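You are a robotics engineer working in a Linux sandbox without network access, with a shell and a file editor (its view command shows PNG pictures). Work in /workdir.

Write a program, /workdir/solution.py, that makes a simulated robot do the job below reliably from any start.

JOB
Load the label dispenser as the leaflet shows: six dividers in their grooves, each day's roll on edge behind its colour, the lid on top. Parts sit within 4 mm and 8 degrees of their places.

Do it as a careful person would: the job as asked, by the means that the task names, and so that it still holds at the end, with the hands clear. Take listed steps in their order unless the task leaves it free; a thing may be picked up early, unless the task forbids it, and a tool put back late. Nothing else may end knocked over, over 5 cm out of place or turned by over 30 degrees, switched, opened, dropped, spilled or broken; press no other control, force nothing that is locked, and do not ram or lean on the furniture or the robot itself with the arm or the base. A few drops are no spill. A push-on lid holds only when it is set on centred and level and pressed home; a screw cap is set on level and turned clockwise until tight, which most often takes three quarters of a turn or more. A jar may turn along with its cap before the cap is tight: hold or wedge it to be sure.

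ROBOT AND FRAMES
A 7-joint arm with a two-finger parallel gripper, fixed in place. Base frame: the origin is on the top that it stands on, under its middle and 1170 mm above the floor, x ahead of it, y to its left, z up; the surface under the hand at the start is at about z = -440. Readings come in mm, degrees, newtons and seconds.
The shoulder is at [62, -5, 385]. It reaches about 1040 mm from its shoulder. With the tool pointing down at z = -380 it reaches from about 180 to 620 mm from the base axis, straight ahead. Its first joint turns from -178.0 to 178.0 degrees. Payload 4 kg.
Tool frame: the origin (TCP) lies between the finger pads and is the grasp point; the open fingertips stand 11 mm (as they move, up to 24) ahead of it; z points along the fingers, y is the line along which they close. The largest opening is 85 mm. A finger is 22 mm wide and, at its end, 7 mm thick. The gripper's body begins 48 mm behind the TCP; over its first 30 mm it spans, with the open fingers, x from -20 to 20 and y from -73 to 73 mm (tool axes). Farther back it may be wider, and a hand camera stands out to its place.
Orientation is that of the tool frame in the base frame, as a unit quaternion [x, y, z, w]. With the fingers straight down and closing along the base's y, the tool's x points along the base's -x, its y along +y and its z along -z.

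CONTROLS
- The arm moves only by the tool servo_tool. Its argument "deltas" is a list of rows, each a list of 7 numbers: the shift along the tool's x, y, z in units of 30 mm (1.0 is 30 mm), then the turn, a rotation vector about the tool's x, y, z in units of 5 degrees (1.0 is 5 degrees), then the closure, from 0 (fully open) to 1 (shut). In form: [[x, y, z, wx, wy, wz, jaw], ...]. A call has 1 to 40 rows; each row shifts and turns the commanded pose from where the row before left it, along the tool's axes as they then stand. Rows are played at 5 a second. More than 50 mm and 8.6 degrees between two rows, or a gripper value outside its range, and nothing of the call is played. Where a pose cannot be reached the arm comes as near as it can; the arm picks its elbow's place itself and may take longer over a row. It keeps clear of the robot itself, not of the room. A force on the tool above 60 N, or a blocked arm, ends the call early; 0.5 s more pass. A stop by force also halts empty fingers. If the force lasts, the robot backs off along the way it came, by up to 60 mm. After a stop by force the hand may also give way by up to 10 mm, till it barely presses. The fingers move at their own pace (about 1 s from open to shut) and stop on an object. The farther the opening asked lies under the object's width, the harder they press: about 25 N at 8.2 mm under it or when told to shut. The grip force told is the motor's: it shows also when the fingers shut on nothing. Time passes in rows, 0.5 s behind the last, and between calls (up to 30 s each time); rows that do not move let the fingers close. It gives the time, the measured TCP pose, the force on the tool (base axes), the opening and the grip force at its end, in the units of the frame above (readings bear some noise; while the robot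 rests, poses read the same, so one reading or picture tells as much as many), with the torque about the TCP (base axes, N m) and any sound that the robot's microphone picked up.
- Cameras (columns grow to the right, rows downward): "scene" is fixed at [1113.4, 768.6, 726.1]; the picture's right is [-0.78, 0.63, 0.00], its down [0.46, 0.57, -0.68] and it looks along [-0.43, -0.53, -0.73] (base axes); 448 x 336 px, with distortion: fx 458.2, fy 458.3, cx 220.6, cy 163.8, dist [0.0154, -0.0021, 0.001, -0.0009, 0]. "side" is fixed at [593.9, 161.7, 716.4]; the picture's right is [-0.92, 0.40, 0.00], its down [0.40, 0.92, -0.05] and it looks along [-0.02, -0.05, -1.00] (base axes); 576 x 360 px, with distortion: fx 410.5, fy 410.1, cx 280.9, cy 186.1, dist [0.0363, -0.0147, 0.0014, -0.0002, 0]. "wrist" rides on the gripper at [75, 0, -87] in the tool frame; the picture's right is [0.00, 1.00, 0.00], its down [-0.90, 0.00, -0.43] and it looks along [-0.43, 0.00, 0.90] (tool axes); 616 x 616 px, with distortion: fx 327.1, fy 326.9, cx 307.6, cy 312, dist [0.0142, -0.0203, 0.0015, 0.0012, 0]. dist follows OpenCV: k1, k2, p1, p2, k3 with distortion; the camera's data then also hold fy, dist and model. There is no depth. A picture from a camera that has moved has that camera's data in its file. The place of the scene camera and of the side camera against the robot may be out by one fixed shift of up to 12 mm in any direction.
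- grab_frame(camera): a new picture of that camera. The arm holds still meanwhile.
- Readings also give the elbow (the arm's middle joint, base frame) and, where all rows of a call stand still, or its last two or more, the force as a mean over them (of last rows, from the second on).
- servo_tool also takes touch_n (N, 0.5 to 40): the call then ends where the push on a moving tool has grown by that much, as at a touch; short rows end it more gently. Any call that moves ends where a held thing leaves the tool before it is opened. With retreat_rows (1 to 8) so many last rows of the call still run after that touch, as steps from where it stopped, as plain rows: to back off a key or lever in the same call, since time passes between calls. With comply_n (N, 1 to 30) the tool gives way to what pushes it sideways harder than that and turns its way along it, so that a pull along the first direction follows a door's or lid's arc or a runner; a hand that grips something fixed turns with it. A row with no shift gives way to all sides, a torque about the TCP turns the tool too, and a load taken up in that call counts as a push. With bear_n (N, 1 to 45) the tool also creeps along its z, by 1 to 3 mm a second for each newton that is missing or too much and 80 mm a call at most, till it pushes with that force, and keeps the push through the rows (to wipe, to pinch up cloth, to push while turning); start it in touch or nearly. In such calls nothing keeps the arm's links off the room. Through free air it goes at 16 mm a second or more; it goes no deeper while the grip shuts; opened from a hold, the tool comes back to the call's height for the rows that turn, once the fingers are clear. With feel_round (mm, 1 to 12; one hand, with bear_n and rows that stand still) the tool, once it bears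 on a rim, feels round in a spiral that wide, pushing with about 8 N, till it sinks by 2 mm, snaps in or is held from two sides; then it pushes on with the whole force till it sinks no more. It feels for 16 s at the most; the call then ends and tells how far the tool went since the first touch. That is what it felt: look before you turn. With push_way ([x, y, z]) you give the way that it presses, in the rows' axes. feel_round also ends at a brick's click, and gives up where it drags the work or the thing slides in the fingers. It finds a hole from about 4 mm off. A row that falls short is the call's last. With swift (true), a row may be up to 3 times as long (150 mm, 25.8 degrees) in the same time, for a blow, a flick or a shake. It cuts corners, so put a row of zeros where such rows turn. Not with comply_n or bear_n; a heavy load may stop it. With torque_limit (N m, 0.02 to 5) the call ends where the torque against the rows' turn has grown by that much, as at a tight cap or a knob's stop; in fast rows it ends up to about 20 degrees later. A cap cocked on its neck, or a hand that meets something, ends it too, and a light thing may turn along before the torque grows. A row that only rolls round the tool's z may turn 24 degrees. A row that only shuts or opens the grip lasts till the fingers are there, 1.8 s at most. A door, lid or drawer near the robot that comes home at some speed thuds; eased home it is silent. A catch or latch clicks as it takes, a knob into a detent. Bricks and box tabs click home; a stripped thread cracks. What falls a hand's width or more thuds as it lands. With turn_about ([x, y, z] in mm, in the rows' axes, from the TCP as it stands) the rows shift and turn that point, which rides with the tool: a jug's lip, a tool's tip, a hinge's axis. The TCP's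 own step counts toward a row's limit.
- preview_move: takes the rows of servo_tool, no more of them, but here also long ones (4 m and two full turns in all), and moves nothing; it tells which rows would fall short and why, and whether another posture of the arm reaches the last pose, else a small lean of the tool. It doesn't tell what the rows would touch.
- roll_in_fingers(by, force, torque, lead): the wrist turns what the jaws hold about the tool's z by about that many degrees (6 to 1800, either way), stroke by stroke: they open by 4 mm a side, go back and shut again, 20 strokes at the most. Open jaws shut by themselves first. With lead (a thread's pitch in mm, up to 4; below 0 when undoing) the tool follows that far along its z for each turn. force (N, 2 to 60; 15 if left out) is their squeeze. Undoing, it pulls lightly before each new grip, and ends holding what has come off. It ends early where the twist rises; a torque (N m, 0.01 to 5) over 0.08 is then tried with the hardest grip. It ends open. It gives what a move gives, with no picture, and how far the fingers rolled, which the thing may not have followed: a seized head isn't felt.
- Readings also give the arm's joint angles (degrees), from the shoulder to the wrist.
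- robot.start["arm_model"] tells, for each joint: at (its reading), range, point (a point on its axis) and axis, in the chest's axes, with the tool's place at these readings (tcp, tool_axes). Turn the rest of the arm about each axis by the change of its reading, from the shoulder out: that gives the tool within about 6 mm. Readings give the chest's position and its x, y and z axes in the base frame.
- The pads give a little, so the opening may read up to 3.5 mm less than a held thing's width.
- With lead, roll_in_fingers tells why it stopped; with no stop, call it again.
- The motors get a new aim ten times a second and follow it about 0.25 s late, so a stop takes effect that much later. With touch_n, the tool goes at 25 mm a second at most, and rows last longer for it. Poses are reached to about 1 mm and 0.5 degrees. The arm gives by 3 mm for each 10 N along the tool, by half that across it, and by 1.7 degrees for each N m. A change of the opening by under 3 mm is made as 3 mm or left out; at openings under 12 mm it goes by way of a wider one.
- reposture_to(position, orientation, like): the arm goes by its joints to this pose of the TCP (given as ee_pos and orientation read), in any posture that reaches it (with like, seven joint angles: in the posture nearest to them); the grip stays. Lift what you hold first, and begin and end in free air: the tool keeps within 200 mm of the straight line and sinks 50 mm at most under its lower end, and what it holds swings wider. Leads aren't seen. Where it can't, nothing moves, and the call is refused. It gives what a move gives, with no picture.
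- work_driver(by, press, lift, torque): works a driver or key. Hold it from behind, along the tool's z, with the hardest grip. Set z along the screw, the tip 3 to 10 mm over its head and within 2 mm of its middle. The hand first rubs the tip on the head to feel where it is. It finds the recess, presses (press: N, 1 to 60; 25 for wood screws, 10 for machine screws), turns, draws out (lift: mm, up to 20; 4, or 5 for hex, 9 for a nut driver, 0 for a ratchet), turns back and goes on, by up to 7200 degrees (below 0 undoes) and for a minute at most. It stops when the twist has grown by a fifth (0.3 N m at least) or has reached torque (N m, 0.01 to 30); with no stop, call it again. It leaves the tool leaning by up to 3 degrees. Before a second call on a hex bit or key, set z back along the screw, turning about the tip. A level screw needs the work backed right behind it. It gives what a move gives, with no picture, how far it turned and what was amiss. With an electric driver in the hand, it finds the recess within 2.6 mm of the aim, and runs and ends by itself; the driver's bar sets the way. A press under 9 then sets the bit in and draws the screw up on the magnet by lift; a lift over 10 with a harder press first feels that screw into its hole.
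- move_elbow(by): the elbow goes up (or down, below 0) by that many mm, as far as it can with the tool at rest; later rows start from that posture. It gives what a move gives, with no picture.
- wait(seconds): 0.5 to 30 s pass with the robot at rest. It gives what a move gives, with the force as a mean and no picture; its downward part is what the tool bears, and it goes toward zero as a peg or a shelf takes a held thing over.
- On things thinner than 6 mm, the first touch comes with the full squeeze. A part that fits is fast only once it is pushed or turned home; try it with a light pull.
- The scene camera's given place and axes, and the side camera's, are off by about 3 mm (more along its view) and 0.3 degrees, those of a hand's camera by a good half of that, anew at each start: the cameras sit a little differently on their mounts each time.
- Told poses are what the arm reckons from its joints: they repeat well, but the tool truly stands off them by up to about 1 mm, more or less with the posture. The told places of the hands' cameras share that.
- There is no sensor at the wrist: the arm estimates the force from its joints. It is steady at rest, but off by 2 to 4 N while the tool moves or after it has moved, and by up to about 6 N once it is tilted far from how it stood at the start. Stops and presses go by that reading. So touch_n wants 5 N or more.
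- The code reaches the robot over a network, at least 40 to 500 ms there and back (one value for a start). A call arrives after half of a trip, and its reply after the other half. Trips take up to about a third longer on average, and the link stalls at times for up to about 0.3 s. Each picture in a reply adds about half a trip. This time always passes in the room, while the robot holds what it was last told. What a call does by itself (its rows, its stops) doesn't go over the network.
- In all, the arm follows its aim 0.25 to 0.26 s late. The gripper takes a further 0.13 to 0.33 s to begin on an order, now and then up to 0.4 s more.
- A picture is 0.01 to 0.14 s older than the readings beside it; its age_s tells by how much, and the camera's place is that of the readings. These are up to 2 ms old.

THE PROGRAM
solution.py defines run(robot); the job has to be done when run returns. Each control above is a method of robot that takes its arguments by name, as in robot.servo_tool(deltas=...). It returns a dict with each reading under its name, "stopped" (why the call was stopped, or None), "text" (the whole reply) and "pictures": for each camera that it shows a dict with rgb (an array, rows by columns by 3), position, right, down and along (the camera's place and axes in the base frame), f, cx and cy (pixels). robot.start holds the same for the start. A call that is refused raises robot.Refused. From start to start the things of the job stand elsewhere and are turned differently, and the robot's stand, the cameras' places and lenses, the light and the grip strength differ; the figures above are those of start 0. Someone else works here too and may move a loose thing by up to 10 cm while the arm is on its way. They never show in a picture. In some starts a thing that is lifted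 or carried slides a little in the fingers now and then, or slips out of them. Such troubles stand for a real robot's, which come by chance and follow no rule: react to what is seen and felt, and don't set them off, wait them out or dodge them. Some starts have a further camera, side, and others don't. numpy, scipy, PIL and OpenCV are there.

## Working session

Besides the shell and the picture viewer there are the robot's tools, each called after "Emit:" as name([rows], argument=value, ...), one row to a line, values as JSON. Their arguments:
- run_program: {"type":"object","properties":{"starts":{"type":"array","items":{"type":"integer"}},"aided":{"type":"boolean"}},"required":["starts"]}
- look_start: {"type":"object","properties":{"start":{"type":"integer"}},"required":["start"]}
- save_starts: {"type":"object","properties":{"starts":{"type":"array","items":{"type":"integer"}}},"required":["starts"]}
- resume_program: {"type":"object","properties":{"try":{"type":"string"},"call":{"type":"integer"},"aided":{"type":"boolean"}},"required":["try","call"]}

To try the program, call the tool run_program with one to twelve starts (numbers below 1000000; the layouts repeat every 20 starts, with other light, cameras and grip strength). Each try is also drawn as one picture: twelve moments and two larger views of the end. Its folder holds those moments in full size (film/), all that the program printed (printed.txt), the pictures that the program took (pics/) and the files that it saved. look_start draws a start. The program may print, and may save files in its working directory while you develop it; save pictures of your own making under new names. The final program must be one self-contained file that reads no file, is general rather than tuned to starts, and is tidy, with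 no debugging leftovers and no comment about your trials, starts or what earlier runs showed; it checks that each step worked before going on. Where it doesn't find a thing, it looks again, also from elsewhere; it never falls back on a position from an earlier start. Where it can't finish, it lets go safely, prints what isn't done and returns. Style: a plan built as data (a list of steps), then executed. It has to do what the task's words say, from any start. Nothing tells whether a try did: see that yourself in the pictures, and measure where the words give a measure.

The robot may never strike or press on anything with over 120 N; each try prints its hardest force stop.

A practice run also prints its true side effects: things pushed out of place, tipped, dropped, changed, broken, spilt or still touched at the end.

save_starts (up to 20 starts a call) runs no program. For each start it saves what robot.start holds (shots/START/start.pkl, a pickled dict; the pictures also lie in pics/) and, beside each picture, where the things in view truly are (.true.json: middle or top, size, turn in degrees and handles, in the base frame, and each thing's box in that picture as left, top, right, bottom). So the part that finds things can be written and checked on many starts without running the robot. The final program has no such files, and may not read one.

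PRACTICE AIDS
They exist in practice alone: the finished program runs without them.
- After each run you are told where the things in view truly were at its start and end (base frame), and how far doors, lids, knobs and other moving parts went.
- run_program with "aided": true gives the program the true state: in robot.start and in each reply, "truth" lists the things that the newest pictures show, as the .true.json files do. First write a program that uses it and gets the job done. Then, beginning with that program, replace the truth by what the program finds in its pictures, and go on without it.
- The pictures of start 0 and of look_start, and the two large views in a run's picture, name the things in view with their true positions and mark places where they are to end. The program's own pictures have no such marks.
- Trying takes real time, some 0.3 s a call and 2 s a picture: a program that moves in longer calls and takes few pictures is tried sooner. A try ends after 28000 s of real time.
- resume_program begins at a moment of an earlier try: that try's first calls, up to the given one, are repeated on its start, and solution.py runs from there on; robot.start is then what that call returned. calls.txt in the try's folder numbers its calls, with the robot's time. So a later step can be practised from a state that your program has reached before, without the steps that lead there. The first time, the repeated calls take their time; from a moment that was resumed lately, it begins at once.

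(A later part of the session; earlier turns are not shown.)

```bash
cd /workdir; cat src/c_view.py src/c_z_held.py src/c_zz_find.py
```

```text
# ---------------------------------------------------------------------------- pictures

WRIST_MOUNT = pose_of((75, 0, -86.8), np.array([[0, -0.90259, -0.43051], [1, 0, 0], [0, -0.43051, 0.90259]]))


def hidden(points, eye, bodies):
    """Which points lie behind one of the (pose, solids) bodies."""
    behind = np.zeros(len(points), bool)
    for pose, solids in bodies:
        back = inverse(pose)
        local, local_eye = apply(back, points), apply(back, eye)
        for normals, low, high in solids:
            start = local @ normals.T
            run = normals @ local_eye - start + 1e-9
            a, b = (low - start) / run, (high - start) / run
            enter, leave = np.minimum(a, b).max(1), np.maximum(a, b).min(1)
            behind |= (enter < leave) & (leave > 0) & (enter < 1)
    return behind


class View:
    """A picture with its camera. A wrist view also knows where the hand is in it."""

    def __init__(self, picture, mount=None, opening=85.0):
        axes = np.array([picture["right"], picture["down"], picture["along"]], float).T
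        self.pose = pose_of(picture["position"], Rotation.from_matrix(axes).as_matrix())
        self.rgb = np.asarray(picture["rgb"], np.float32)[..., :3].copy()
        self.focal = np.array([picture["f"], picture.get("fy", picture["f"])], float)
        self.centre = np.array([picture["cx"], picture["cy"]], float)
        self.lens = np.array(picture.get("dist", np.zeros(5)), float)
        self.tool, self.hand = None, []
        if mount is not None:
            self.tool = self.pose @ inverse(WRIST_MOUNT)
            self.pose = self.tool @ mount
            self.hand = [(self.tool, hand_solids(opening))]

    @property
    def eye(self):
        return self.pose[:3, 3]

    def moved_to(self, tool, opening):
        """The same wrist camera with the tool at another pose, to tell what it would see from there."""
        view = copy.copy(self)
        view.pose, view.tool, view.hand = tool @ inverse(self.tool) @ self.pose, tool, [(tool, hand_solids(opening))]
        return view

    def project(self, points):
        """The pixels of points, and whether each lies in the picture."""
        local = (points - self.eye) @ self.pose[:3, :3]
        depth = np.maximum(local[..., 2], 1.0)
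        x, y = np.clip(local[..., 0] / depth, -1.4, 1.4), np.clip(local[..., 1] / depth, -1.4, 1.4)
        k1, k2, p1, p2, k3 = self.lens
        r2 = x * x + y * y
        gain = 1 + r2 * (k1 + r2 * (k2 + r2 * k3))
        pixels = np.stack([x * gain + 2 * p1 * x * y + p2 * (r2 + 2 * x * x),
                           y * gain + 2 * p2 * x * y + p1 * (r2 + 2 * y * y)], -1) * self.focal + self.centre
        inside = (pixels > 3) & (pixels < np.array(self.rgb.shape[1::-1]) - 4)
        return pixels, inside.all(-1) & (local[..., 2] > 20)

    def sample(self, pixels, image=None):
        grid = pixels.reshape(len(pixels), -1, 2).astype(np.float32)
        image = self.rgb if image is None else image
        values = cv2.remap(image, grid, None, cv2.INTER_LINEAR, borderMode=cv2.BORDER_REPLICATE)
        return values.reshape(pixels.shape[:-1] + image.shape[2:])

    def sees(self, points, bodies=()):
        """Which points lie in the picture, behind neither the hand nor one of the bodies."""
        return self.project(points)[1] & ~hidden(points, self.eye, [*bodies, *self.hand])


# ---------------------------------------------------------------------------- fitting a model

STEP, FOUND = 0.5, 0.45


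def contrast(one, other):
    return np.linalg.norm(one - other, axis=-1) / (40 + (one + other).mean(-1) / 2)


def edge_worth(strength):
    return strength ** 2 / (strength ** 2 + 0.12 ** 2)


def on_outline(shape, pose, view):
    """Which of a shape's points make an edge in a view: on a rounded side, only those seen grazing."""
    return np.abs((shape.normals * unit(apply(inverse(pose), view.eye) - shape.points)).sum(1)) < 0.088


@dataclass
class Fit:
    pose: np.ndarray
    support: float = 0.0
    count: int = 0

    @property
    def merit(self):
        """The share of the model's visible points that lie on edges, less if these are few."""
        return self.support * self.count / (self.count + 15)

    @property
    def evidence(self):
        """How many more of its points lie on edges than would by chance."""
        return (self.support - 0.4) * self.count


class EdgeScan:
    """How strong the picture's edges are along the normal through each visible model point."""

    def __init__(self, shape, pose, views, others, reach):
        points, tangents = apply(pose, shape.points), shape.tangents @ pose[:3, :3].T
        self.offsets = np.arange(-reach, reach + STEP / 2, STEP)
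        across = np.arange(-reach - STEP, reach + 1.5 * STEP, STEP)
        nudges = [apply(pose @ pose_of(0.1 * d[:3], 0.1 * d[3:]), shape.points) for d in np.eye(6)]
        strengths, slopes, weights = [np.zeros((0, len(self.offsets)))], [np.zeros((0, 6))], [np.zeros(0)]
        for view in views:
            pixels = view.project(points)[0]
            along = view.project(points + tangents)[0] - pixels
            length = np.linalg.norm(along, axis=1) + 1e-9
            keep = view.sees(points, [(pose, shape.solids), *others])
            keep &= length * np.linalg.norm(points - view.eye, axis=1) > 0.12 * view.focal[0]
            keep &= on_outline(shape, pose, view)
            if not keep.any():
                continue
            pixels, along = pixels[keep], along[keep] / length[keep, None]
            normal = along[:, ::-1] * (1, -1)
            grid = pixels[:, None] + across[:, None] * normal[:, None]
            profile = sum(view.sample(grid + t * along[:, None]) for t in (-1.5, -0.5, 0.5, 1.5)) / 4
            strengths.append(contrast(profile[:, 2:], profile[:, :-2]))
            slopes.append(np.stack([((view.project(n[keep])[0] - pixels) * normal).sum(1) / 0.1 for n in nudges], 1))
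            weights.append(shape.weights[keep])
        self.strength, self.slope, self.weight = map(np.concatenate, (strengths, slopes, weights))
        self.count = len(self.weight)

    def peaks(self):
        """The places of the strength's local maxima, and how much each counts (0 to 1)."""
        left, middle, right = self.strength[:, :-2], self.strength[:, 1:-1], self.strength[:, 2:]
        is_peak = (middle >= left) & (middle > right)
        place = self.offsets[1:-1] + STEP * is_peak * (right - left) / (2 * (2 * middle - left - right) + 1e-9)
        return place, is_peak * edge_worth(middle)

    def search(self, spread):
        """The change of pose, within about twice the spread, that puts most points on edges."""
        random = np.random.default_rng(0)
        stride = max(1, self.count // 350)
        slope, weight = self.slope[::stride], self.weight[::stride]
        place, worth = (a[::stride] for a in self.peaks())
        rows = np.arange(len(slope))
        best = np.zeros((1, 6))
        for scale, width, keep in ((1.0, 2.5, 24), (0.35, 1.5, 10), (0.12, 0.9, 1)):
            near = np.exp(-0.5 * ((self.offsets[:, None] - self.offsets[1:-1]) / width) ** 2)
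            score = np.pad((worth[:, None] * near).max(2), ((0, 0), (1, 1)))
            trials = np.vstack([best, best[random.integers(len(best), size=2500)]
                                + scale * spread * random.standard_normal((2500, 6))])
            columns = np.rint((trials @ slope.T - self.offsets[0]) / STEP).astype(int) + 1
            total = score[rows, np.clip(columns, 0, score.shape[1] - 1)] @ weight / weight.sum()
            total -= 0.004 * ((trials / (spread + 1e-9)) ** 2).sum(1)
            best = trials[np.argsort(-total)[:keep]]
        return best[0]


def fit(shape, guess, views, spread, others=()):
    """Fits a shape to views. spread: how far off each of the guess's own six axes may be."""
    spread = np.asarray(spread, float)
    scan = EdgeScan(shape, guess, views, others, 2)
    if scan.count < 12:
        return Fit(guess)
    reach = np.clip(np.ceil(2.5 * np.percentile(np.linalg.norm(scan.slope * spread, axis=1), 80)), 4, 40)
    change = EdgeScan(shape, guess, views, others, reach).search(spread)
    stiffness = 1 / (spread + 1e-4) ** 2
    for width in (2.0, 1.3, 0.9, 0.7):
        scan = EdgeScan(shape, guess @ pose_of(change[:3], change[3:]), views, others, 5)
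        if scan.count < 12:
            return Fit(guess)
        place, worth = scan.peaks()
        step = np.zeros(6)
        for _ in range(5):
            miss = place - (scan.slope @ step)[:, None]
            vote = worth * np.exp(-0.5 * (miss / width) ** 2)
            share = vote / (vote.sum(1, keepdims=True) + 0.15) * scan.weight[:, None] * 0.3
            normal = scan.slope.T @ (scan.slope * share.sum(1, keepdims=True)) + np.diag(stiffness)
            step += np.linalg.solve(normal, scan.slope.T @ (share * miss).sum(1) - stiffness * (change + step))
        change = change + step
    on_edge = (worth * (np.abs(miss) < 1.1)).max(1)
    return Fit(guess @ pose_of(change[:3], change[3:]), on_edge @ scan.weight / scan.weight.sum(), scan.count)


def calibrate_wrist(pictures):
    """Where the wrist camera truly sits on the tool, from the outline of the open hand."""
    outline = [((11, 43, 8.05), (11, 48.4, 8.05), 2), ((-11, 42.7, 6), (-11, 42.7, -24), 1),
               ((6, 42.5, 11), (-5.4, 42.5, 11), 1), ((11, 48.7, 7), (11, 48.7, 1), 1),
               ((15, 32, -45.15), (15, 17.5, -62.4), 0.3), ((15, 7.4, -50.75), (15, 13.8, -50.75), 1),
               ((15, 0.4, -52.5), (15, 6.7, -50.85), 1), ((15, 14.15, -51), (15, 14.15, -52.8), 1)]
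    to_camera = inverse(WRIST_MOUNT)
    shape = make_shape([(apply(to_camera, np.multiply(a, (1, side, 1))), apply(to_camera, np.multiply(b, (1, side, 1))), w)
                        for a, b, w in outline for side in (-1, 1)], [], 1.0)
    views = [View({**picture, "position": np.zeros(3), "right": X, "down": Y, "along": Z}) for picture in pictures]
    found = fit(shape, np.eye(4), views, (1.3, 1.3, 1.3, 0.12, 0.12, 0.12))
    return WRIST_MOUNT @ inverse(found.pose) if found.support > 0.4 else WRIST_MOUNT


def divider_in_hand(view, held):
    """The pose in the tool of a held divider, from the two ends of its edge, which is all that shows."""
    eye = apply(inverse(view.tool), view.eye) * (1, 0, 1)
    angles = np.arange(-14, 64, 0.1)
    arc = eye + 135 * np.stack([-np.sin(np.radians(angles)), 0 * angles, np.cos(np.radians(angles))], 1)
    left, middle, right = (
        view.sample(view.project(apply(view.tool, arc[:, None] + np.outer(ys, Y)))[0]).mean(1)
        for ys in ((-3.0, -2.5), (-0.6, 0, 0.6), (2.5, 3.0)))

    def along(line):
        return contrast(np.roll(line, 3, 0), np.roll(line, -3, 0))

    def mean_before(values):
        return np.mean([np.roll(values, k) for k in range(3, 18)], 0)

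    across = edge_worth(np.maximum(along(middle) - np.minimum(along(left), along(right)), 0))
    across *= along(middle) / (maximum_filter(along(middle), 9) + 1e-6)
    sides = edge_worth(np.minimum(contrast(middle, left), contrast(middle, right)))
    ending = mean_before(sides) - np.roll(mean_before(sides), -20)
    near = across * (0.7 - 0.3 * ending)
    far = across * (0.8 + 0.2 * ending) * np.clip(mean_before(middle.mean(1)) / 90 - 0.3, 0, 1)

    aside, drop, turn = (a.ravel() for a in np.meshgrid(
        np.arange(-3, 3.1, 0.5), np.arange(-3, 26, 0.25), np.arange(-7, 7.1, 0.25)))
    score = -0.5 * (aside / 0.9) ** 2 - 0.5 * (turn / (0.5 + 0.2 * np.clip(drop, 0, 8))) ** 2
    score -= np.minimum(0.5 * (drop / 1.2) ** 2, np.where(drop > 0, 1.2 + 0.03 * drop, 9))
    to_camera, pivot = np.sign(held[0, 1]), apply(inverse(held), 10 * Z)
    for sign, evidence in ((1, near), (-1, far)):
        corner, radius = divider_corner(sign * to_camera, -sign)
        moved = Rotation.from_rotvec(np.outer(turn, X), degrees=True).apply(corner - pivot) + pivot
        ray = apply(held, moved + np.outer(aside, Y) - np.outer(drop, Z)) - eye
        tangent = np.arctan2(-ray[:, 0], ray[:, 2]) - sign * np.arcsin(radius / np.linalg.norm(ray, axis=1))
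        score += 5 * np.interp(np.degrees(tangent), angles, evidence)
    best = np.argmax(score)
    return held @ turned(pose_of(aside[best] * Y - drop[best] * Z), turn[best] * X, pivot + aside[best] * Y - drop[best] * Z)
# ---------------------------------------------------------------------------- finding things

def ground_grid(centre, half, cell):
    steps = np.arange(-half, half + cell / 2, cell)
    x, y = np.meshgrid(centre[0] + steps, centre[1] + steps)
    return np.stack([x, y, np.full_like(x, centre[2])], -1)


def rectify(view, grid):
    """The picture laid on a grid of points, and which of these it shows."""
    image = view.sample(view.project(grid)[0], cv2.GaussianBlur(view.rgb, (0, 0), 0.8))
    return image, view.sees(grid.reshape(-1, 3)).reshape(grid.shape[:2])


def sight_point(view, height):
    """Where a camera's axis meets a level plane."""
    axis = view.pose[:3, 2]
    return view.eye + axis * (height - view.eye[2]) / axis[2]


def table_height(scene, views, heights):
    """The height at which the colours of the scene picture agree best with those of other views."""
    def pattern(view, grid):
        image, seen = rectify(view, grid)
        tint = image / (image.sum(2, keepdims=True) + 60)
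        tint = np.dstack([tint[..., 0] - tint[..., 2], tint[..., 0] - tint[..., 1]]) * seen[..., None]
        around = cv2.GaussianBlur(tint, (0, 0), 6) / (cv2.GaussianBlur(seen * 1.0, (0, 0), 6) + 1e-6)[..., None]
        return np.tanh((tint - around) / 0.06) * seen[..., None]

    def agreement(height):
        grid = ground_grid(sight_point(scene, height), 420, 10)
        reference = pattern(scene, grid)
        others = [pattern(view, grid) for view in views]
        return sum((reference * other).sum() / np.sqrt((other ** 2).sum() * (reference ** 2).sum() + 1e3) for other in others)

    return float(max(heights, key=agreement))


def directed_edges(image, gain):
    """Twelve maps of how much each pixel looks like an edge, one for each direction."""
    dx, dy = (cv2.Scharr(image, -1, *d) / 16 / (40 + image.mean(2, keepdims=True)) for d in ((1, 0), (0, 1)))
    xx, yy, xy = (dx * dx).sum(2), (dy * dy).sum(2), (dx * dy).sum(2)
    normal, worth = np.arctan2(2 * xy, xx - yy), edge_worth(gain * np.sqrt(xx + yy))
    return np.array([worth * np.exp(4 * (-np.cos(normal - a) - 1))
                     for a in np.linspace(0, 2 * np.pi, 12, endpoint=False, dtype=np.float32)])


def direction_index(along):
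    """Which of these maps holds the edges that run along a vector."""
    return np.rint(np.arctan2(along[..., 1], along[..., 0]) * 12 / np.pi).astype(int) % 12


class EdgeMaps:
    """A view's edges laid on level planes over the table, sorted by their direction."""
    CELL, LAYER = 3.0, 7.0

    def __init__(self, view, centre, half):
        self.view, self.centre, self.half, self.layers = view, np.array(centre, float), half, {}
        self.colour = cv2.GaussianBlur(view.rgb, (0, 0), 0.7)

    def layer(self, index):
        if index not in self.layers:
            grid = ground_grid(self.centre + index * self.LAYER * Z, self.half, self.CELL)
            coarse = grid[::3, ::3]
            seen = self.view.sees(coarse.reshape(-1, 3)).reshape(coarse.shape[:2]).astype(np.uint8)
            seen = cv2.resize(cv2.erode(seen, None), grid.shape[:2], interpolation=cv2.INTER_NEAREST)
            image = self.view.sample(self.view.project(grid)[0], self.colour)
            maps = np.array([cv2.dilate(m, np.ones((2, 2))) for m in directed_edges(image, 0.6)])
            maps = np.array([cv2.GaussianBlur(m, (0, 0), 0.8) for m in maps - 0.8 * maps.mean(0)])
            self.layers[index] = np.pad(maps * seen, ((0, 0), (50, 50), (50, 50)))
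        return self.layers[index]

    def match(self, shape, rest, yaws):
        """For each cell, how well the shape in its resting pose matches there, and at what yaw."""
        points, tangents = apply(rest, shape.points), shape.tangents @ rest[:3, :3].T
        on_top = ~hidden(points, 500 * Z, [(rest, shape.solids)]) & (np.abs(tangents[:, 2]) < 0.5)
        on_top &= np.abs(shape.normals @ rest[2, :3]) < 0.1
        chosen = np.flatnonzero(on_top)[::max(1, on_top.sum() // 130)]
        size = len(self.layer(0)[0]) - 100
        best, best_yaw = np.full((size, size), -1.0), np.zeros((size, size))
        for yaw in yaws:
            total = np.zeros((size, size), np.float32)
            turn = pose_of(turn=yaw * Z)
            for point, direction in zip(apply(turn, points[chosen]), direction_index(apply(turn, tangents[chosen]))):
                column, row = np.rint(point[:2] / self.CELL).astype(int) + 50
                total += self.layer(round(point[2] / self.LAYER))[direction, row:row + size, column:column + size]
            best_yaw[total > best * len(chosen)] = yaw
            best = np.maximum(best, total / len(chosen))
        return best, best_yaw

    def candidates(self, shape, rest, yaws, count):
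        """The poses at which the shape matches best."""
        score, yaw = self.match(shape, rest, yaws)
        grid = ground_grid(self.centre, self.half, self.CELL)
        cells = np.argwhere(score == maximum_filter(score, 9))
        cells = sorted(map(tuple, cells), key=lambda cell: -score[cell])[:count]
        return [pose_of(grid[cell], yaw[cell] * Z) @ rest for cell in cells]


# ---------------------------------------------------------------------------- colours

def ink(view, points, bodies):
    """The colour of a printed surface, apart from its lettering; None if too little of it shows."""
    points = points[view.sees(points, bodies)]
    if len(points) < 20:
        return None
    colours = view.sample(view.project(points)[0])
    purity = colours.max(1) - 2 * colours.min(1)
    return np.median(colours[purity >= np.percentile(purity, 65)], 0)


def roll_colour(view, pose, bodies):
    normals = np.array([upright(a) for a in range(0, 360, 4)])
    normals = normals[normals @ unit(apply(inverse(pose), view.eye)) > 0.45]
    band = (ROLL_RADIUS * normals[:, None] + np.outer(np.arange(-8, 9, 2), X)).reshape(-1, 3)
    return ink(view, apply(pose, band), bodies)


def strip_patch(bay):
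    """Points on one day's field of the colour strip."""
    return np.array([(PITCH * (bay - 3) + x, -41.8, z) for x in range(-12, 13, 2) for z in range(6, 18, 2)])


def tones(colours):
    """A set of colours, freed of the brightness and the cast that they share."""
    logs = np.log(np.array(colours, float) + 0.35 * np.mean(colours))
    return logs - logs.mean(0)


def unlikeness(one, other):
    """How far two colours differ, more by their hue than by their brightness."""
    difference = np.log(one + 25) - np.log(other + 25)
    return difference.std() + 0.2 * abs(difference.mean())


def likeness_to_week(colours):
    """How well seven colours follow those of the days, from -1 to 1."""
    seen, week = tones(colours), tones(list(DAY_COLOURS.values()))
    return (seen * week).sum() / (np.linalg.norm(week) * max(np.linalg.norm(seen), 1.0))


def days_of(colours):
    """The day that each of seven colours stands for."""
    misfit = ((tones(colours)[:, None] - tones(list(DAY_COLOURS.values()))) ** 2).sum(2)
    return linear_sum_assignment(misfit)[1]
```

```bash
cd /workdir; cat src/c_zzz_fallen.py src/d_arm.py
```

```text
# ---------------------------------------------------------------------------- finding what has fallen

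def tilts(step, most=90):
    """Turns that lean z all round by up to an angle, about step degrees apart."""
    rings = [(tilt, max(1, round(360 * np.sin(np.radians(tilt)) / step))) for tilt in np.arange(0, most + 1, step)]
    return [pose_of(turn=tilt * level(360 * k / count)) for tilt, count in rings for k in range(count)]


def outside(points, bodies):
    """How far each point lies outside the (pose, solids) bodies; below 0 if it lies in one."""
    distance = np.full(len(points), 1e3)
    for pose, solids in bodies:
        local = pose[:3, :3].T @ (points - pose[:3, 3]).T
        for normals, low, high in solids:
            along = normals @ local
            distance = np.minimum(distance, np.maximum(low[:, None] - along, along - high[:, None]).max(0))
    return distance


def edge_cells(shape, pose, view, bodies):
    """The direction, row and column of each of a shape's edge points that a view shows."""
    points, tangents = apply(pose, shape.points), shape.tangents @ pose[:3, :3].T
    shown = view.sees(points, bodies) & on_outline(shape, pose, view)
    pixels = view.project(points[shown])[0]
    columns, rows = np.rint(pixels).astype(int).T
    return direction_index(view.project(points[shown] + tangents[shown])[0] - pixels), rows, columns


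def unexplained_edges(view, things):
    """A picture's edges, sorted by their direction, without those of the given things."""
    maps = directed_edges(cv2.GaussianBlur(view.rgb, (0, 0), 0.7), 1.2)
    explained = np.zeros_like(maps)
    bodies = [(thing.pose, thing.shape.solids) for thing in things]
    for thing in things:
        directions, rows, columns = edge_cells(thing.shape, thing.pose, view, bodies)
        for turn in (-1, 0, 1):
            explained[(directions + turn) % 12, rows, columns] = 1
    maps *= 1 - 0.85 * np.array([cv2.dilate(m, np.ones((5, 5))) for m in explained])
    maps = np.array([cv2.GaussianBlur(cv2.dilate(m, np.ones((3, 3))), (0, 0), 1.2) for m in maps])
    return maps - 0.8 * maps.mean(0)


class EdgeVolume:
    """How well several views bear out an unexplained edge, by its direction and its place over the table."""
    DIRECTIONS = np.array([tilt[:3, 2] for tilt in tilts(22.5)])

    def __init__(self, views, things, centre, half, height, cell):
        self.cell, sides = cell, np.arange(-half, half, cell)
        grid = centre + np.stack(np.meshgrid(sides, sides, np.arange(0, height, cell), indexing="ij"), -1)
        points = grid.reshape(-1, 3)
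        bodies = [(thing.pose, thing.shape.solids) for thing in things if np.abs(thing.position - centre).max() < half + 130]
        total = np.zeros((len(self.DIRECTIONS), len(points)), np.float32)
        self.bodies, self.edges = bodies, [(view, unexplained_edges(view, things)) for view in views]
        for view, maps in self.edges:
            seen = view.sees(points, bodies)
            pixels = view.project(points[seen])[0]
            slopes = np.stack([view.project(points[seen] + axis)[0] - pixels for axis in (X, Y, Z)], -1).astype(np.float32)
            columns, rows = np.rint(pixels).astype(int).T
            total[:, ~seen] += 0.1
            for k, direction in enumerate(self.DIRECTIONS.astype(np.float32)):
                total[k, seen] += maps[direction_index(slopes @ direction), rows, columns]
        total[:, outside(points, bodies) < -1.5] = -len(views)
        self.worth = (total * (200 / len(views))).astype(np.int16).reshape(-1, *grid.shape[:3])
        self.grid, self.remoteness = grid, (((grid - centre)[..., :2] / half) ** 2).sum(-1)

    def support(self, shape, pose):
        """How well the unexplained edges bear out a shape at a pose."""
        worth = []
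        for view, maps in self.edges:
            worth += list(maps[edge_cells(shape, pose, view, [*self.bodies, (pose, shape.solids)])])
        return np.mean(worth)

    def candidates(self, sketch, turns, floor):
        """Yields poses of a sketch turned in the given ways: good matches near the middle and off the clutter first."""
        size = np.array(self.worth.shape[1:])
        best, best_turn = np.zeros(size, np.float32), np.zeros(size, int)
        for number, turn in enumerate(turns):
            points = apply(turn, sketch.points)
            cells = np.rint(points / self.cell).astype(int)
            directions = np.abs(apply(turn, sketch.tangents) @ self.DIRECTIONS.T).argmax(1)
            shown = np.flatnonzero(~hidden(points, 500 * Z, [(turn, sketch.solids)]))
            low = np.maximum(-cells.min(0), 0)
            high = np.maximum(size - cells.max(0), low)

            def window(cell):
                return tuple(map(slice, low + cell, high + cell))

            total = np.zeros(high - low, np.int16)
            for k in shown:
                total += self.worth[directions[k]][window(cells[k])]
            better = total > best[window(0)] * len(shown)
            best[window(0)][better], best_turn[window(0)][better] = total[better] / len(shown), number
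        best, given = best / 200 - 0.12 * self.remoteness - floor.clutter[floor.cells(self.grid)], []
        for cell in zip(*np.unravel_index(np.argsort(-best, axis=None)[:3000], size)):
            pose = shifted(turns[best_turn[cell]], self.grid[cell])
            points = apply(pose, sketch.points)
            if all(cdist(points, other).min(1).max() > 3 * self.cell for other in given):
                given.append(points)
                yield pose


@dataclass
class Sketch:
    """A part's main edges and the ways in which it may lie, for a search in a block with such cells."""
    shape: Shape
    turns: list
    cell: int
    spread: tuple


FLAT = pose_of(turn=90 * Y)
SKETCHES = {
    DIVIDER: Sketch(make_shape([(side * 37 * Y - 24 * Z, side * 37 * Y + 24 * Z, 1) for side in (-1, 1)]
                               + [(side * 29.5 * Z - 32 * Y, side * 29.5 * Z + 32 * Y, 1) for side in (-1, 1)], [], 7),
                    [tilt @ pose_of(turn=spin * Z) @ FLAT for tilt in tilts(9) for spin in range(0, 180, 9)],
                    3, (2, 2, 2, 3, 3, 3)),
    ROLL: Sketch(make_shape([(x * X + r * upright(a), x * X + r * upright(a + 20), 1) for x in (-12.5, 12.5)
                             for r in (ROLL_RADIUS + 0.4, CORE_RADIUS) for a in range(0, 360, 20)], ROLL.solids, 99),
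                 [tilt @ FLAT for tilt in tilts(9)], 3, (2, 2, 2, 0, 3, 3)),
    LID: Sketch(make_shape(rectangle(0, 0, 118.3, 45.7, LID_TOP) + rectangle(0, 0, 29.5, 6.2, HANDLE_TOP - 0.8), [], 14),
                [tilt @ pose_of(turn=spin * Z) for tilt in tilts(6, 54) for spin in range(0, 180, 4)],
                5, (3, 3, 3, 3, 2, 2)),
}


def nearness(shape, pose, things, table):
    """Points on a shape and on the things round it, and how far each is from the other party."""
    own = apply(pose, shape.points)
    distances = cdist([thing.position for thing in things], own[::5]).min(1)
    near = [thing for thing, distance in zip(things, distances) if distance < thing.shape.radius + 25]
    theirs = np.vstack([np.zeros((0, 3))] + [apply(thing.pose, thing.shape.points) for thing in near])
    theirs = theirs[theirs[:, 2] > own[:, 2].min() - 8]
    own = own[own[:, 2] < theirs[:, 2].max(initial=own[:, 2].min()) + 8]
    gaps = np.minimum(own[:, 2] - table, outside(own, [(thing.pose, thing.shape.solids) for thing in near]))
    return np.vstack([own, theirs]), np.concatenate([gaps, outside(theirs, [(pose, shape.solids)])])


def rests(shape, pose, things, table, slack):
    """Whether a part at this pose would be borne by what it touches."""
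    points, gaps = nearness(shape, pose, things, table)
    touching = points[gaps < slack] - pose[:3, 3]
    return len(touching) > 0 and min((touching @ level(a)).max() for a in range(0, 360, 15)) > -2 * slack


def pierced(shape, pose, things):
    """How many points of the holders would stand over a part at this pose."""
    points = np.vstack([apply(thing.pose, thing.shape.points) for thing in things if thing.shape not in SKETCHES])
    core = [(normals, low + np.minimum(3, (high - low) / 4), high - np.minimum(3, (high - low) / 4)) for normals, low, high in shape.solids]
    return hidden(points, pose[:3, 3] - 1e4 * Z, [(pose, core)]).sum()


class FloorPlan:
    """Where the table is bare, and where something unknown covers it."""
    CELL, HALF = 6.0, 600.0

    def __init__(self, views, things, centre):
        self.grid = ground_grid(centre, self.HALF, self.CELL)
        points, bodies = self.grid.reshape(-1, 3), [(thing.pose, thing.shape.solids) for thing in things]
        gap = outside(points + 3 * Z, bodies)
        votes, explained = np.zeros(len(points)), np.zeros(len(points), bool)
        for view in views:
            image, seen = rectify(view, self.grid)
            logs, covered = np.log(image + 12).reshape(-1, 3), hidden(points, view.eye, bodies)
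            shown = seen.ravel() & ~covered
            explained |= seen.ravel() & covered
            if (shown & (gap < 40)).sum() > 50:
                logs -= np.median(logs[shown & (gap < 40)], 0)
                votes += shown * np.where((logs.std(1) < 0.075) & (logs.mean(1) > -0.7), 1, -1)
        size, patch = self.grid.shape[:2], np.ones((5, 5))
        bare = binary_opening((votes > 0).reshape(size), patch)
        unknown = binary_opening(~bare & ~explained.reshape(size), patch)
        self.depth = self.CELL * distance_transform_edt(unknown)
        self.clutter = np.maximum(cv2.GaussianBlur(unknown * 1.0, (0, 0), 60 / self.CELL) - 0.25, 0)
        self.table = centre[2]

    def cells(self, points):
        cells = np.clip(np.rint((points - self.grid[0, 0]) / self.CELL).astype(int), 0, len(self.grid) - 1)
        return cells[..., 1], cells[..., 0]

    def terrain(self, slope, things=()):
        """The heights of the given things, and of the unknown ones if these rise at such a slope.

        Those may be as high as a standing leaflet, or as the top that the robot stands on.
        """
        tops = np.full(self.depth.shape, -np.inf)
        for points in (apply(thing.pose, thing.shape.points) for thing in things):
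            np.maximum.at(tops, self.cells(points), points[:, 2])
        unknown = np.minimum(self.table + slope * self.depth, max(self.table + 290, 0))
        return np.maximum(maximum_filter(tops, 3), np.where(self.depth > 0, unknown, -np.inf))

    def headroom(self, points, terrain):
        return (points[..., 2] - terrain[(..., *self.cells(points))]).min(-1)

    def room(self, things):
        """How far each cell is from the given things and from the unknown ones."""
        gap = outside(self.grid.reshape(-1, 3) + 3 * Z, [(thing.pose, thing.shape.solids) for thing in things])
        return self.CELL * distance_transform_edt((self.depth == 0) & (gap > 0).reshape(self.depth.shape))


def sightings(shape, views, things, floor, centre, expected=(), wide=False):
    """(credit, pose) for where round a spot a part of this shape shows, apart from the things known; the likeliest first."""
    sketch, table = SKETCHES[shape], centre[2]
    bodies = [(thing.pose, thing.shape.solids) for thing in things]
    block_size = (450, 70, 5) if wide else (45 * sketch.cell, 30 + 32 * sketch.cell, sketch.cell)
    volume, ranked = EdgeVolume(views, things, centre, *block_size), []
    guesses = itertools.chain(expected, volume.candidates(sketch.shape, sketch.turns, floor))
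    guesses = (guess for guess in guesses if rests(shape, guess, things, table, 6))
    for guess, flip in itertools.product(itertools.islice(guesses, 16), (0, 180) if shape is DIVIDER else (0,)):
        found = fit(shape, guess @ pose_of(turn=flip * X), views, sketch.spread, bodies)
        if found.merit > 0.8 * FOUND:
            pose = found.pose
            overlap = max(0, -2 - nearness(shape, pose, things, table)[1].min()) + min(pierced(shape, pose, things), 16) / 2
            doubt = 0.03 * overlap + 0.1 * (not rests(shape, pose, things, table, 3)) + floor.clutter[floor.cells(pose[:3, 3])]
            ranked.append((found.merit + volume.support(shape, pose) - doubt, pose))
    return sorted(ranked, key=lambda pair: -pair[0])
# ---------------------------------------------------------------------------- the arm

FULL_OPENING, WRIST_LENGTH, NEAREST, FARTHEST, MOST_TWIST = 85.0, 309.5, 262.0, 720.0, 165.0


def tool_pose(position, heading, lean=(0, 0, 0)):
    """The tool pointing down with its camera towards heading, then leaned by a rotation vector."""
    return pose_of(position, lean) @ pose_of(turn=heading * Z) @ pose_of(turn=180 * X)


def wrist_of(pose):
    return pose[..., :3, 3] - WRIST_LENGTH * pose[..., :3, 2]


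def lean_of(pose):
    axis = np.cross(-Z, pose[:3, 2])
    sine = np.linalg.norm(axis) + 1e-12
    return axis / sine * np.degrees(np.arctan2(sine, -pose[2, 2]))


def lean_angle(pose):
    return np.degrees(np.arccos(np.clip(-pose[..., 2, 2], -1, 1)))


def heading_of(pose):
    """Where the camera's side of the tool would point if the lean were undone."""
    return bearing(pose[..., :3, 0] + pose[..., :3, 2] * pose[..., 2:3, 0] / (1 + 1e-9 - pose[..., 2:3, 2]))


def corner(side, other_side, opposite):
    """The angle between two sides of a triangle."""
    return np.degrees(np.arccos(np.clip((side ** 2 + other_side ** 2 - opposite ** 2) / (2 * side * other_side), -1, 1)))


def rows_through(poses, opening):
    steps = [inverse(a) @ b for a, b in zip(poses, poses[1:])]
    return [[*map(float, step[:3, 3] / 30), *map(float, turn_of(step) / 5), 1 - opening / FULL_OPENING] for step in steps]


class Arm:
    """Moves the tool through poses and keeps track of the pose last commanded."""

    def __init__(self, robot):
        self.robot, self.state = robot, robot.start
        self.aim, self.opening = self.pose, FULL_OPENING
        self.mount = calibrate_wrist([robot.start["pictures"]["wrist"]])
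        joints = np.array(robot.start["arm_model"]["point"])
        self.shoulder = np.array(robot.start["chest position"]) + joints[0] * (1, 1, 0)
        self.upper_arm, self.forearm = np.linalg.norm(np.diff(joints[1::2], axis=0), axis=1)
        self.most_pitch = robot.start["arm_model"]["range"][1][1]

    @property
    def pose(self):
        return pose_of(self.state["ee_pos"], Rotation.from_quat(self.state["orientation"]).as_matrix())

    @property
    def width(self):
        return self.state["gripper_width"]

    def view(self, camera="wrist"):
        picture = self.robot.grab_frame(camera=camera)["pictures"][camera]
        return View(picture, self.mount, max(self.width, 0)) if camera == "wrist" else View(picture)

    def stretch(self, pose):
        """How far the wrist would be beyond its farthest place (above 0) or its nearest (below 0)."""
        distance = np.linalg.norm(wrist_of(pose) - self.shoulder, axis=-1)
        return distance - np.clip(distance, NEAREST, FARTHEST)

    def pitch(self, pose):
        """How far the upper arm would be turned down from upright, with the elbow up."""
        reach = wrist_of(pose) - self.shoulder
        return 90 - np.degrees(np.arctan2(reach[..., 2], off_axis(reach))) - corner(
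            self.upper_arm, np.linalg.norm(reach, axis=-1), self.forearm)

    def postures(self, poses):
        """The joint angles for many poses, with the elbow up and the wrist unwound."""
        reach, pitch = wrist_of(poses) - self.shoulder, self.pitch(poses)
        elbow = 180 - corner(self.upper_arm, self.forearm, np.linalg.norm(reach, axis=1))
        forearm = Rotation.from_euler("ZY", np.column_stack([bearing(reach), pitch + elbow]), degrees=True).as_matrix()
        bend = forearm.transpose(0, 2, 1) @ poses[:, :3, :3] * (-1, -1, 1)
        spin = np.degrees(np.arctan2(bend[:, 0, 1] - bend[:, 1, 0], bend[:, 0, 0] + bend[:, 1, 1]))
        roll = wrap(-bearing(bend[..., 2]), 180)
        roll = np.where(np.abs(spin - roll) > MOST_TWIST, wrap(roll + 180), roll)
        flex = np.degrees(np.arctan2((bend[..., 2] * level(-roll)).sum(1), bend[:, 2, 2]))
        return np.column_stack([bearing(reach), pitch, 0 * pitch, elbow, roll, flex, spin - roll])

    def spare(self, pose):
        """How many mm, roughly, the wrist has to spare at a pose; below 0 if it is out of reach."""
        return np.minimum.reduce([10 - np.abs(self.stretch(pose)), 6 * (self.most_pitch - self.pitch(pose)),
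                                  5 * (MOST_TWIST - np.abs(self.twist(pose)))])

    def reachable(self, pose, ahead=0.0):
        """The pose, leaned about a point ahead of the TCP as far as it takes to bring the wrist within reach."""
        outwards, pivot = np.cross(pose[:3, 3] - self.shoulder, Z), apply(pose, ahead * Z)
        for _ in range(90):
            stretch = self.stretch(pose)
            if abs(stretch) < 4:
                break
            pose = turned(pose, 0.5 * np.sign(stretch) * unit(outwards), pivot)
        return pose

    def twist(self, pose):
        """The camera's heading, counted from straight away from the shoulder."""
        return wrap(heading_of(pose) - bearing(pose[..., :3, 3] - self.shoulder))

    def upright(self, position, twist):
        return self.reachable(tool_pose(position, bearing(position - self.shoulder) + twist))

    def line(self, start, goal, stride, eased=True):
        """Poses on the way from start to goal. The camera never swings past the robot's side of the tool."""
        origin, run = start[:3, 3], goal[:3, 3] - start[:3, 3]
        sweep = wrap(bearing(goal[:3, 3] - self.shoulder) - bearing(origin - self.shoulder))
        turn, tilt = self.twist(goal) - self.twist(start) + sweep, lean_of(goal) - lean_of(start)
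        if abs(wrap(turn)) < 15:
            turn = wrap(turn)
        size = max(np.linalg.norm(run) / stride, np.hypot(turn, np.linalg.norm(tilt)) / (stride / 5))
        count = max(1, int(np.ceil(size)))
        pace = np.minimum(1, 0.4 * np.minimum(np.arange(count + 2) + 1, np.arange(count + 2)[::-1] + 1))
        pace = pace if eased and count > 1 else np.ones(count)
        shares = np.cumsum(pace)[:-1] / pace.sum()
        return [self.reachable(tool_pose(origin + s * run, heading_of(start) + s * turn, lean_of(start) + s * tilt))
                for s in shares] + [goal]

    def route(self, start, goals, stride, eased=True):
        poses = [start]
        for goal in goals:
            if max(apart(poses[-1], goal)) > 0.05:
                poses += self.line(poses[-1], goal, stride, eased)
        return poses

    def play(self, poses, **options):
        """Runs through the poses. Returns why the arm stopped early, or None."""
        for first in range(0, len(poses) - 1, 40):
            part = poses[first:first + 41]
            self.state = self.robot.servo_tool(deltas=rows_through(part, self.opening), **options)
            stopped = self.state["stopped"] or ("out of reach" if "out of reach" in self.state["text"] else None)
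            if stopped:
                self.aim = self.pose
                return stopped
            self.aim = part[-1]
        return None

    def move(self, *goals, stride=36.0):
        """Moves through free air."""
        poses = self.route(self.aim, goals, stride)
        stopped = self.play(poses + poses[-1:])
        if stopped:
            raise Trouble(f"the arm stopped: {stopped}")
        miss = inverse(self.aim) @ self.pose
        share = 0.25 if np.linalg.norm(miss[:3, 3]) < 3 else 1.0
        self.aim = self.aim @ pose_of(share * miss[:3, 3], share * turn_of(miss))

    def swing(self, goal):
        """Turns and leans the tool in free air. A wide turn goes by the joints, so that the elbow stays up."""
        swivel, _, roll = np.abs(self.state["joint angles"][2:5])
        if np.linalg.norm(lean_of(goal) - lean_of(self.aim)) > 8 or apart(self.aim, goal)[1] > 35 or swivel > 20 or roll > 90:
            with contextlib.suppress(self.robot.Refused):
                self.state = self.robot.reposture_to(position=goal[:3, 3].tolist(), like=self.postures(goal[None])[0].tolist(),
                                                     orientation=Rotation.from_matrix(goal[:3, :3]).as_quat().tolist())
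                self.aim = self.pose if self.state["stopped"] else goal
                if self.state["stopped"]:
                    raise Trouble(f"the arm stopped: {self.state['stopped']}")

    def feel(self, goal, force, stride=4.0):
        """Moves slowly until it is there or touches. Returns how far short it ended."""
        stopped = self.play(self.route(self.aim, [goal], stride, False), touch_n=force)
        if stopped and "as much as was asked" not in stopped:
            raise Trouble(f"the arm stopped: {stopped}")
        return float(np.linalg.norm(self.pose[:3, 3] - goal[:3, 3]))

    def grip(self, opening):
        self.opening = float(opening)
        self.play([self.aim] * 3)
```

```bash
cd /workdir; cat src/e_bench.py
```

```text
# ---------------------------------------------------------------------------- what stands where

CLEAR_HEIGHT, SURE = 160.0, 1.0
SAG = 2.5  # The room left under the tool for each degree that it leans by the joints.


@dataclass(eq=False)
class Thing:
    name: str
    shape: Shape
    pose: np.ndarray = field(default_factory=pose_of)
    contents: list = field(default_factory=list)
    colour: np.ndarray = None
    astray: bool = False
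    misses: list = field(default_factory=list)

    @property
    def position(self):
        return self.pose[:3, 3]

    def whole(self):
        """Its shape together with what stands in it."""
        return joined([(thing.shape, inverse(self.pose) @ thing.pose) for thing in (self, *self.contents)])

    def move_to(self, pose):
        """Sets it down level at another pose, with all that stands in it."""
        pose = pose_of(pose[:3, 3], bearing(pose[:3, 0]) * Z)
        for thing in self.contents:
            thing.pose = pose @ inverse(self.pose) @ thing.pose
        self.pose = pose


class Bench:
    """Finds the things on the table and keeps track of them."""

    def __init__(self, arm):
        self.arm, self.table, self.floor, self.known, self.overviews = arm, None, None, [], []
        self.start_view = View(arm.robot.start["pictures"]["wrist"], arm.mount)
        self.dispenser, self.lid = Thing("dispenser", DISPENSER), Thing("lid", LID)
        self.rack = Thing("rack", RACK, contents=[Thing("divider", DIVIDER, slot) for slot in RACK_SLOTS])
        self.tray = Thing("tray", TRAY, contents=[Thing("roll", ROLL, slot) for slot in TRAY_SLOTS])
        self.dividers, self.rolls = [], []

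    def bodies(self, *but):
        return [(thing.pose, thing.shape.solids) for thing in self.known if thing not in but]

    def holder_of(self, part):
        return next((thing for thing in self.known if part in thing.contents), None)

    def above(self, pose, height=CLEAR_HEIGHT):
        return self.arm.reachable(shifted(pose, (self.table + height - pose[2, 3]) * Z))

    def travel(self, goal, least=None):
        """Goes up, across and down. A long way is gone with the tool upright and already turned."""
        arm, twist = self.arm, self.arm.twist(goal)
        tops = [apply(thing.pose, thing.shape.points)[:, 2].max() - self.table for thing in self.known]
        least = least or CLEAR_HEIGHT + max([END_TOP, *tops]) - END_TOP
        height = max(arm.aim[2, 3] - self.table, goal[2, 3] - self.table, least)
        distance, angle = apart(self.above(arm.aim, height), self.above(goal, height))
        if distance < 160 and angle < 15:
            return arm.move(self.above(arm.aim, height), self.above(goal, height), goal)
        up, over = (self.above(pose, max(height, least + SAG * (lean_angle(pose) - 15))) for pose in (arm.aim, goal))
        arm.move(up)
        arm.swing(arm.upright(up[:3, 3], twist))
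        arm.move(arm.upright(over[:3, 3], twist))
        arm.swing(over)
        arm.move(over, goal)

    def look_at(self, points, eye):
        """A picture from about the given place, with the hand turned so that it shows the points."""
        arm = self.arm
        arm.opening = FULL_OPENING

        def cost(pose):
            unseen = 1 - self.start_view.moved_to(pose, arm.opening).sees(points).mean()
            return 150 * unseen + np.linalg.norm(lean_of(pose)) + abs(arm.twist(pose)) / 15 + 99 * (abs(arm.twist(pose)) > 135)

        headings = bearing(eye - arm.shoulder) + np.arange(0, 360, 15)
        pose = min((arm.reachable(tool_pose(eye, h) @ pose_of(-arm.mount[:3, 3])) for h in headings), key=cost)
        hand = hand_shape(arm.opening, arm.opening).points
        while self.floor and self.floor.headroom(apply(pose, hand), self.floor.terrain(5)) < 30:
            pose = arm.reachable(shifted(pose, 15 * Z))
        self.travel(pose)
        return arm.view()

    def look_down(self, spot, height, half):
        """A picture of the table round a spot, from a camera that high above it."""
        spot = np.array([spot[0], spot[1], self.table])
        eye = spot + height * Z + 0.15 * height * unit((spot - self.arm.shoulder) * (1, 1, 0))
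        return self.look_at(ground_grid(spot, half, half / 4).reshape(-1, 3), eye)

    def views_round(self, spot, height):
        """The overviews at hand, then new ones from above a spot and from all round it."""
        yield from list(self.overviews)
        outwards = bearing(spot - self.arm.shoulder)
        for offset in (0 * X, 280 * level(outwards + 90), 280 * level(outwards - 90), 180 * level(outwards)):
            yield self.look_down(spot + offset, height, 300)

    def best_match(self, thing, view, spot, half, depth=0.4):
        """Where round a spot the thing fits a view best. It may stand about depth off the table's height."""
        shape, others = thing.whole(), self.bodies(thing, *thing.contents)
        yaws = bearing(thing.pose[:3, 0]) + np.arange(-90, 90, 4)
        guesses = EdgeMaps(view, (spot[0], spot[1], self.table), half).candidates(shape, np.eye(4), yaws, 6)
        free = [guess for guess in guesses if all(
            np.linalg.norm((guess[:3, 3] - other.position)[:2]) > 70
            for other in self.known if other is not thing and other.shape in (DISPENSER, RACK, TRAY))]
        fits = [fit(shape, guess, [view], (4, 4, depth, 0.1, 0.1, 2), others) for guess in free]
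        return max(fits, key=lambda found: found.evidence, default=Fit(thing.pose))

    def find(self, thing, spot):
        """Looks for a thing until a close picture bears it out. Returns that picture."""
        for overview in self.views_round(spot, 500):
            guess = self.best_match(thing, overview, spot, 480)
            note("guess", thing.name, guess)
            if guess.merit < 0.8 * FOUND:
                continue
            view = self.look_down(guess.pose[:3, 3], 330, 120)
            found = self.best_match(thing, view, guess.pose[:3, 3], 200)
            note("find", thing.name, found)
            if found.merit > FOUND:
                thing.move_to(found.pose)
                self.known += [new for new in (thing, *thing.contents) if new not in self.known]
                return view
        raise Trouble(f"the {thing.name} is not to be seen")

    def track(self, thing, view):
        """Makes sure that a thing is still where it was, and follows it if not."""
        stayed = fit(thing.whole(), thing.pose, [view], (3, 3, 0.4, 0.1, 0.1, 1.5), self.bodies(thing, *thing.contents))
        moved = self.best_match(thing, view, thing.position, 240)
        note("track", thing.name, stayed, moved)
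        return moved if moved.merit > stayed.merit + 0.03 and moved.evidence > stayed.evidence else stayed

    # The survey

    def find_dispenser(self):
        """Finds the table's height and the dispenser. The hand stays high until both are sure."""
        arm, start = self.arm, self.start_view.tool[2, 3]
        scene, heights = arm.view("scene"), np.arange(start - 800, start - 120, 10)
        self.table = table_height(scene, [self.start_view], heights)
        spot = sight_point(scene, self.table)
        views = [self.start_view]
        for view in self.views_round(spot, max(520, start - self.table + 90)):
            views.append(view)
            self.table = table_height(scene, views, heights)
            guess = self.best_match(self.dispenser, view, spot, 480, 12)
            note("first", self.table, guess)
            if guess.merit < FOUND:
                continue
            self.table = guess.pose[2, 3]
            second = self.look_down(guess.pose[:3, 3], 430, 300)
            guess = self.best_match(self.dispenser, second, guess.pose[:3, 3], 200, 10)
            note("second", guess)
            if guess.merit > FOUND:
                self.table, self.dispenser.pose = guess.pose[2, 3], guess.pose
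                self.known, self.overviews = [self.dispenser], [second, view]
                return
        raise Trouble("the dispenser is not to be seen")

    def read_strip(self):
        """Tells the dispenser's front from its back by the colour strip, and measures the table's height."""
        dispenser, views = self.dispenser, self.overviews[:1]
        if dispenser.pose[:3, 1] @ (dispenser.position - self.arm.shoulder) > 0:
            dispenser.pose = dispenser.pose @ pose_of(turn=180 * Z)
        for _ in range(2):
            patches = [strip_patch(bay) for bay in range(7)]
            view = self.look_at(apply(dispenser.pose, DISPENSER.points[::8]), apply(dispenser.pose, (0, -175, 290)))
            found = self.best_match(dispenser, view, dispenser.position, 240, 3)
            views = [*views, view] if apart(found.pose, dispenser.pose)[0] < 12 else [view]
            found = fit(DISPENSER, found.pose, views, (2, 2, 4, 0.05, 0.05, 0.7))
            note("strip fit", found)
            if found.merit > FOUND:
                dispenser.pose, self.table = found.pose, found.pose[2, 3]
                colours = [ink(view, apply(dispenser.pose, patch), []) for patch in patches]
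                note("strip", colours, all(c is not None for c in colours) and likeness_to_week(colours))
                if all(colour is not None for colour in colours) and likeness_to_week(colours) > 0.5:
                    return
            dispenser.pose = dispenser.pose @ pose_of(turn=180 * Z)
        raise Trouble("the colour strip is not to be read")

    def find_dividers(self):
        self.rack.move_to(self.dispenser.pose)
        self.find(self.rack, self.dispenser.position)
        self.dividers = sorted(self.rack.contents, key=lambda divider: apart(divider.pose, self.dispenser.pose)[0])

    def find_rolls(self):
        self.tray.move_to(self.dispenser.pose)
        view, rolls = self.find(self.tray, self.dispenser.position), self.tray.contents
        colours = [roll_colour(view, roll.pose, self.bodies(roll)) for roll in rolls]
        note("rolls", colours, [roll.pose for roll in rolls])
        if any(colour is None for colour in colours):
            raise Trouble("a roll is hidden")
        order = np.argsort(days_of(colours))
        note("week", likeness_to_week([colours[k] for k in order]))
        if likeness_to_week([colours[k] for k in order]) < 0.8:
            raise Trouble("the rolls do not have the colours of the days")
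        self.rolls = [rolls[k] for k in order]
        for k, day in zip(order, DAYS):
            rolls[k].name, rolls[k].colour = f"{day} roll", colours[k]

    def find_lid(self):
        self.lid.pose = self.dispenser.pose
        self.find(self.lid, self.dispenser.position)

    # Parts that have gone astray

    def forget(self, part):
        holder = self.holder_of(part)
        if holder:
            holder.contents.remove(part)
        self.known, part.astray = [thing for thing in self.known if thing is not part], True

    def beyond_sector(self, points):
        """By how many degrees points lie to the left of the sector that the job takes up. Within it the arm has room."""
        holders = np.vstack([apply(holder.pose, holder.shape.points[::12]) for holder in (self.rack, self.tray)])
        middle = bearing(self.dispenser.position - self.arm.shoulder)
        angles, sector = (wrap(bearing(where - self.arm.shoulder) - middle) for where in (points, holders))
        return angles - np.clip(angles, sector.min(), sector.max())

    def look_round(self, spot):
        outwards, patch = bearing(spot - self.arm.shoulder), ground_grid(spot, 80, 20).reshape(-1, 3)
        eyes = [spot + 400 * Z + 60 * level(outwards), *(spot + 290 * Z + 140 * level(outwards + turn) for turn in (90, 0, -90))]
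        return [self.look_at(patch, turned(pose_of(eye), -self.beyond_sector(eye) * Z, self.arm.shoulder)[:3, 3]) for eye in eyes]

    def review(self, views):
        """Follows the things that a fall has pushed a little, and forgets the parts that it has knocked away."""
        for thing in (self.dispenser, self.rack, self.tray):
            found = fit(thing.whole(), thing.pose, views, (3, 3, 0.4, 0.1, 0.1, 1.5), self.bodies(thing, *thing.contents))
            if found.merit > FOUND and found.count > 300:
                thing.move_to(found.pose)
        for part in [thing for thing in self.known if thing.shape in SKETCHES and thing not in self.dispenser.contents]:
            found = fit(part.shape, part.pose, views, (1.5, 1.5, 1, 0, 1, 1), self.bodies(part))
            if found.count > 100 and found.merit < 0.8 * FOUND:
                note("forget", part.name, found)
                self.forget(part)

    def owner_of(self, part, pose, views):
        """Which missing part shows at a pose: dividers are all alike, rolls differ in colour."""
        colours = [roll_colour(view, pose, self.bodies()) for view in views] if part.shape is ROLL else []
        colours = [colour for colour in colours if colour is not None]
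        if not colours:
            return part
        missing = [roll for roll in self.rolls if roll not in self.known]
        note("colour", colours, [(roll.name, roll.colour) for roll in missing])
        return min(missing, key=lambda roll: np.median([unlikeness(roll.colour, colour) for colour in colours]))

    def places_to_look(self, part, overviews):
        """Where a part was last, then wherever something like it shows from high up."""
        tried = [part.position * (1, 1, 0) + self.table * Z]
        yield tried[0]
        for _, pose in sightings(part.shape, overviews(), self.known, self.floor, self.dispenser.position, wide=True):
            spot = pose[:3, 3] * (1, 1, 0) + self.table * Z
            if len(tried) < 4 and cdist([spot], tried).min() > 60:
                tried.append(spot)
                yield spot

    def tidied(self, shape, pose):
        """The same pose with x along the dispenser's and a roll's z upmost; exactly flat if it lies on the table."""
        if pose[:3, 0] @ self.dispenser.pose[:3, 0] < 0:
            pose = pose @ pose_of(turn=180 * Z)
        if shape is ROLL:
            pose = pose @ pose_of(turn=-bearing(pose[2, :0:-1]) * X)
        tilt = np.degrees(np.cross(pose[:3, 0], np.sign(pose[2, 0]) * Z))
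        gap = pose[2, 3] - self.table - shape.points[:, 0].max()
        return shifted(turned(pose, tilt, pose[:3, 3]), -gap * Z) if np.linalg.norm(tilt) < 4 and abs(gap) < 2.5 else pose

    def sighted(self, part, views, spot):
        """Yields (credit, pose) for where a part may be. Other missing parts that show there are noted."""
        for credit, pose in sightings(part.shape, views, self.known, self.floor, spot, [part.pose]):
            if nearness(part.shape, pose, self.known, self.table)[1].min() > -5:
                owner, pose = self.owner_of(part, pose, views), self.tidied(part.shape, pose)
                note("sighting", owner.name, credit, pose)
                if owner is part:
                    yield credit - 0.05 * sum(apart(pose, missed)[0] < 8 for missed, _ in part.misses), pose
                elif credit > SURE:
                    owner.pose = pose
                    self.known.append(owner)

    def locate(self, part, remap):
        """Finds a part that may lie anywhere and anyhow. remap: whether to map the table anew, too."""
        self.forget(part)
        self.table, self.overviews, options = self.dispenser.position[2], [], []
        overviews = functools.cache(lambda: list(self.views_round(self.dispenser.position, 520)))
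        if remap:
            self.floor = FloorPlan(overviews(), self.known, self.dispenser.position)
        for spot in self.places_to_look(part, overviews):
            views = self.look_round(spot)
            self.review(views)
            options += [(credit, pose, views) for credit, pose in self.sighted(part, views, spot)]
            if any(credit > SURE for credit, _, _ in options):
                break
        if not options:
            raise Trouble(f"the {part.name} is not to be seen")
        _, part.pose, views = max(options, key=lambda option: option[0])
        self.known.append(part)
        note("located", part.name, part.pose, [(t.name, t.pose) for t in self.known], self.table)
        if remap:
            self.floor = FloorPlan(overviews() + views, self.known, self.dispenser.position)
```

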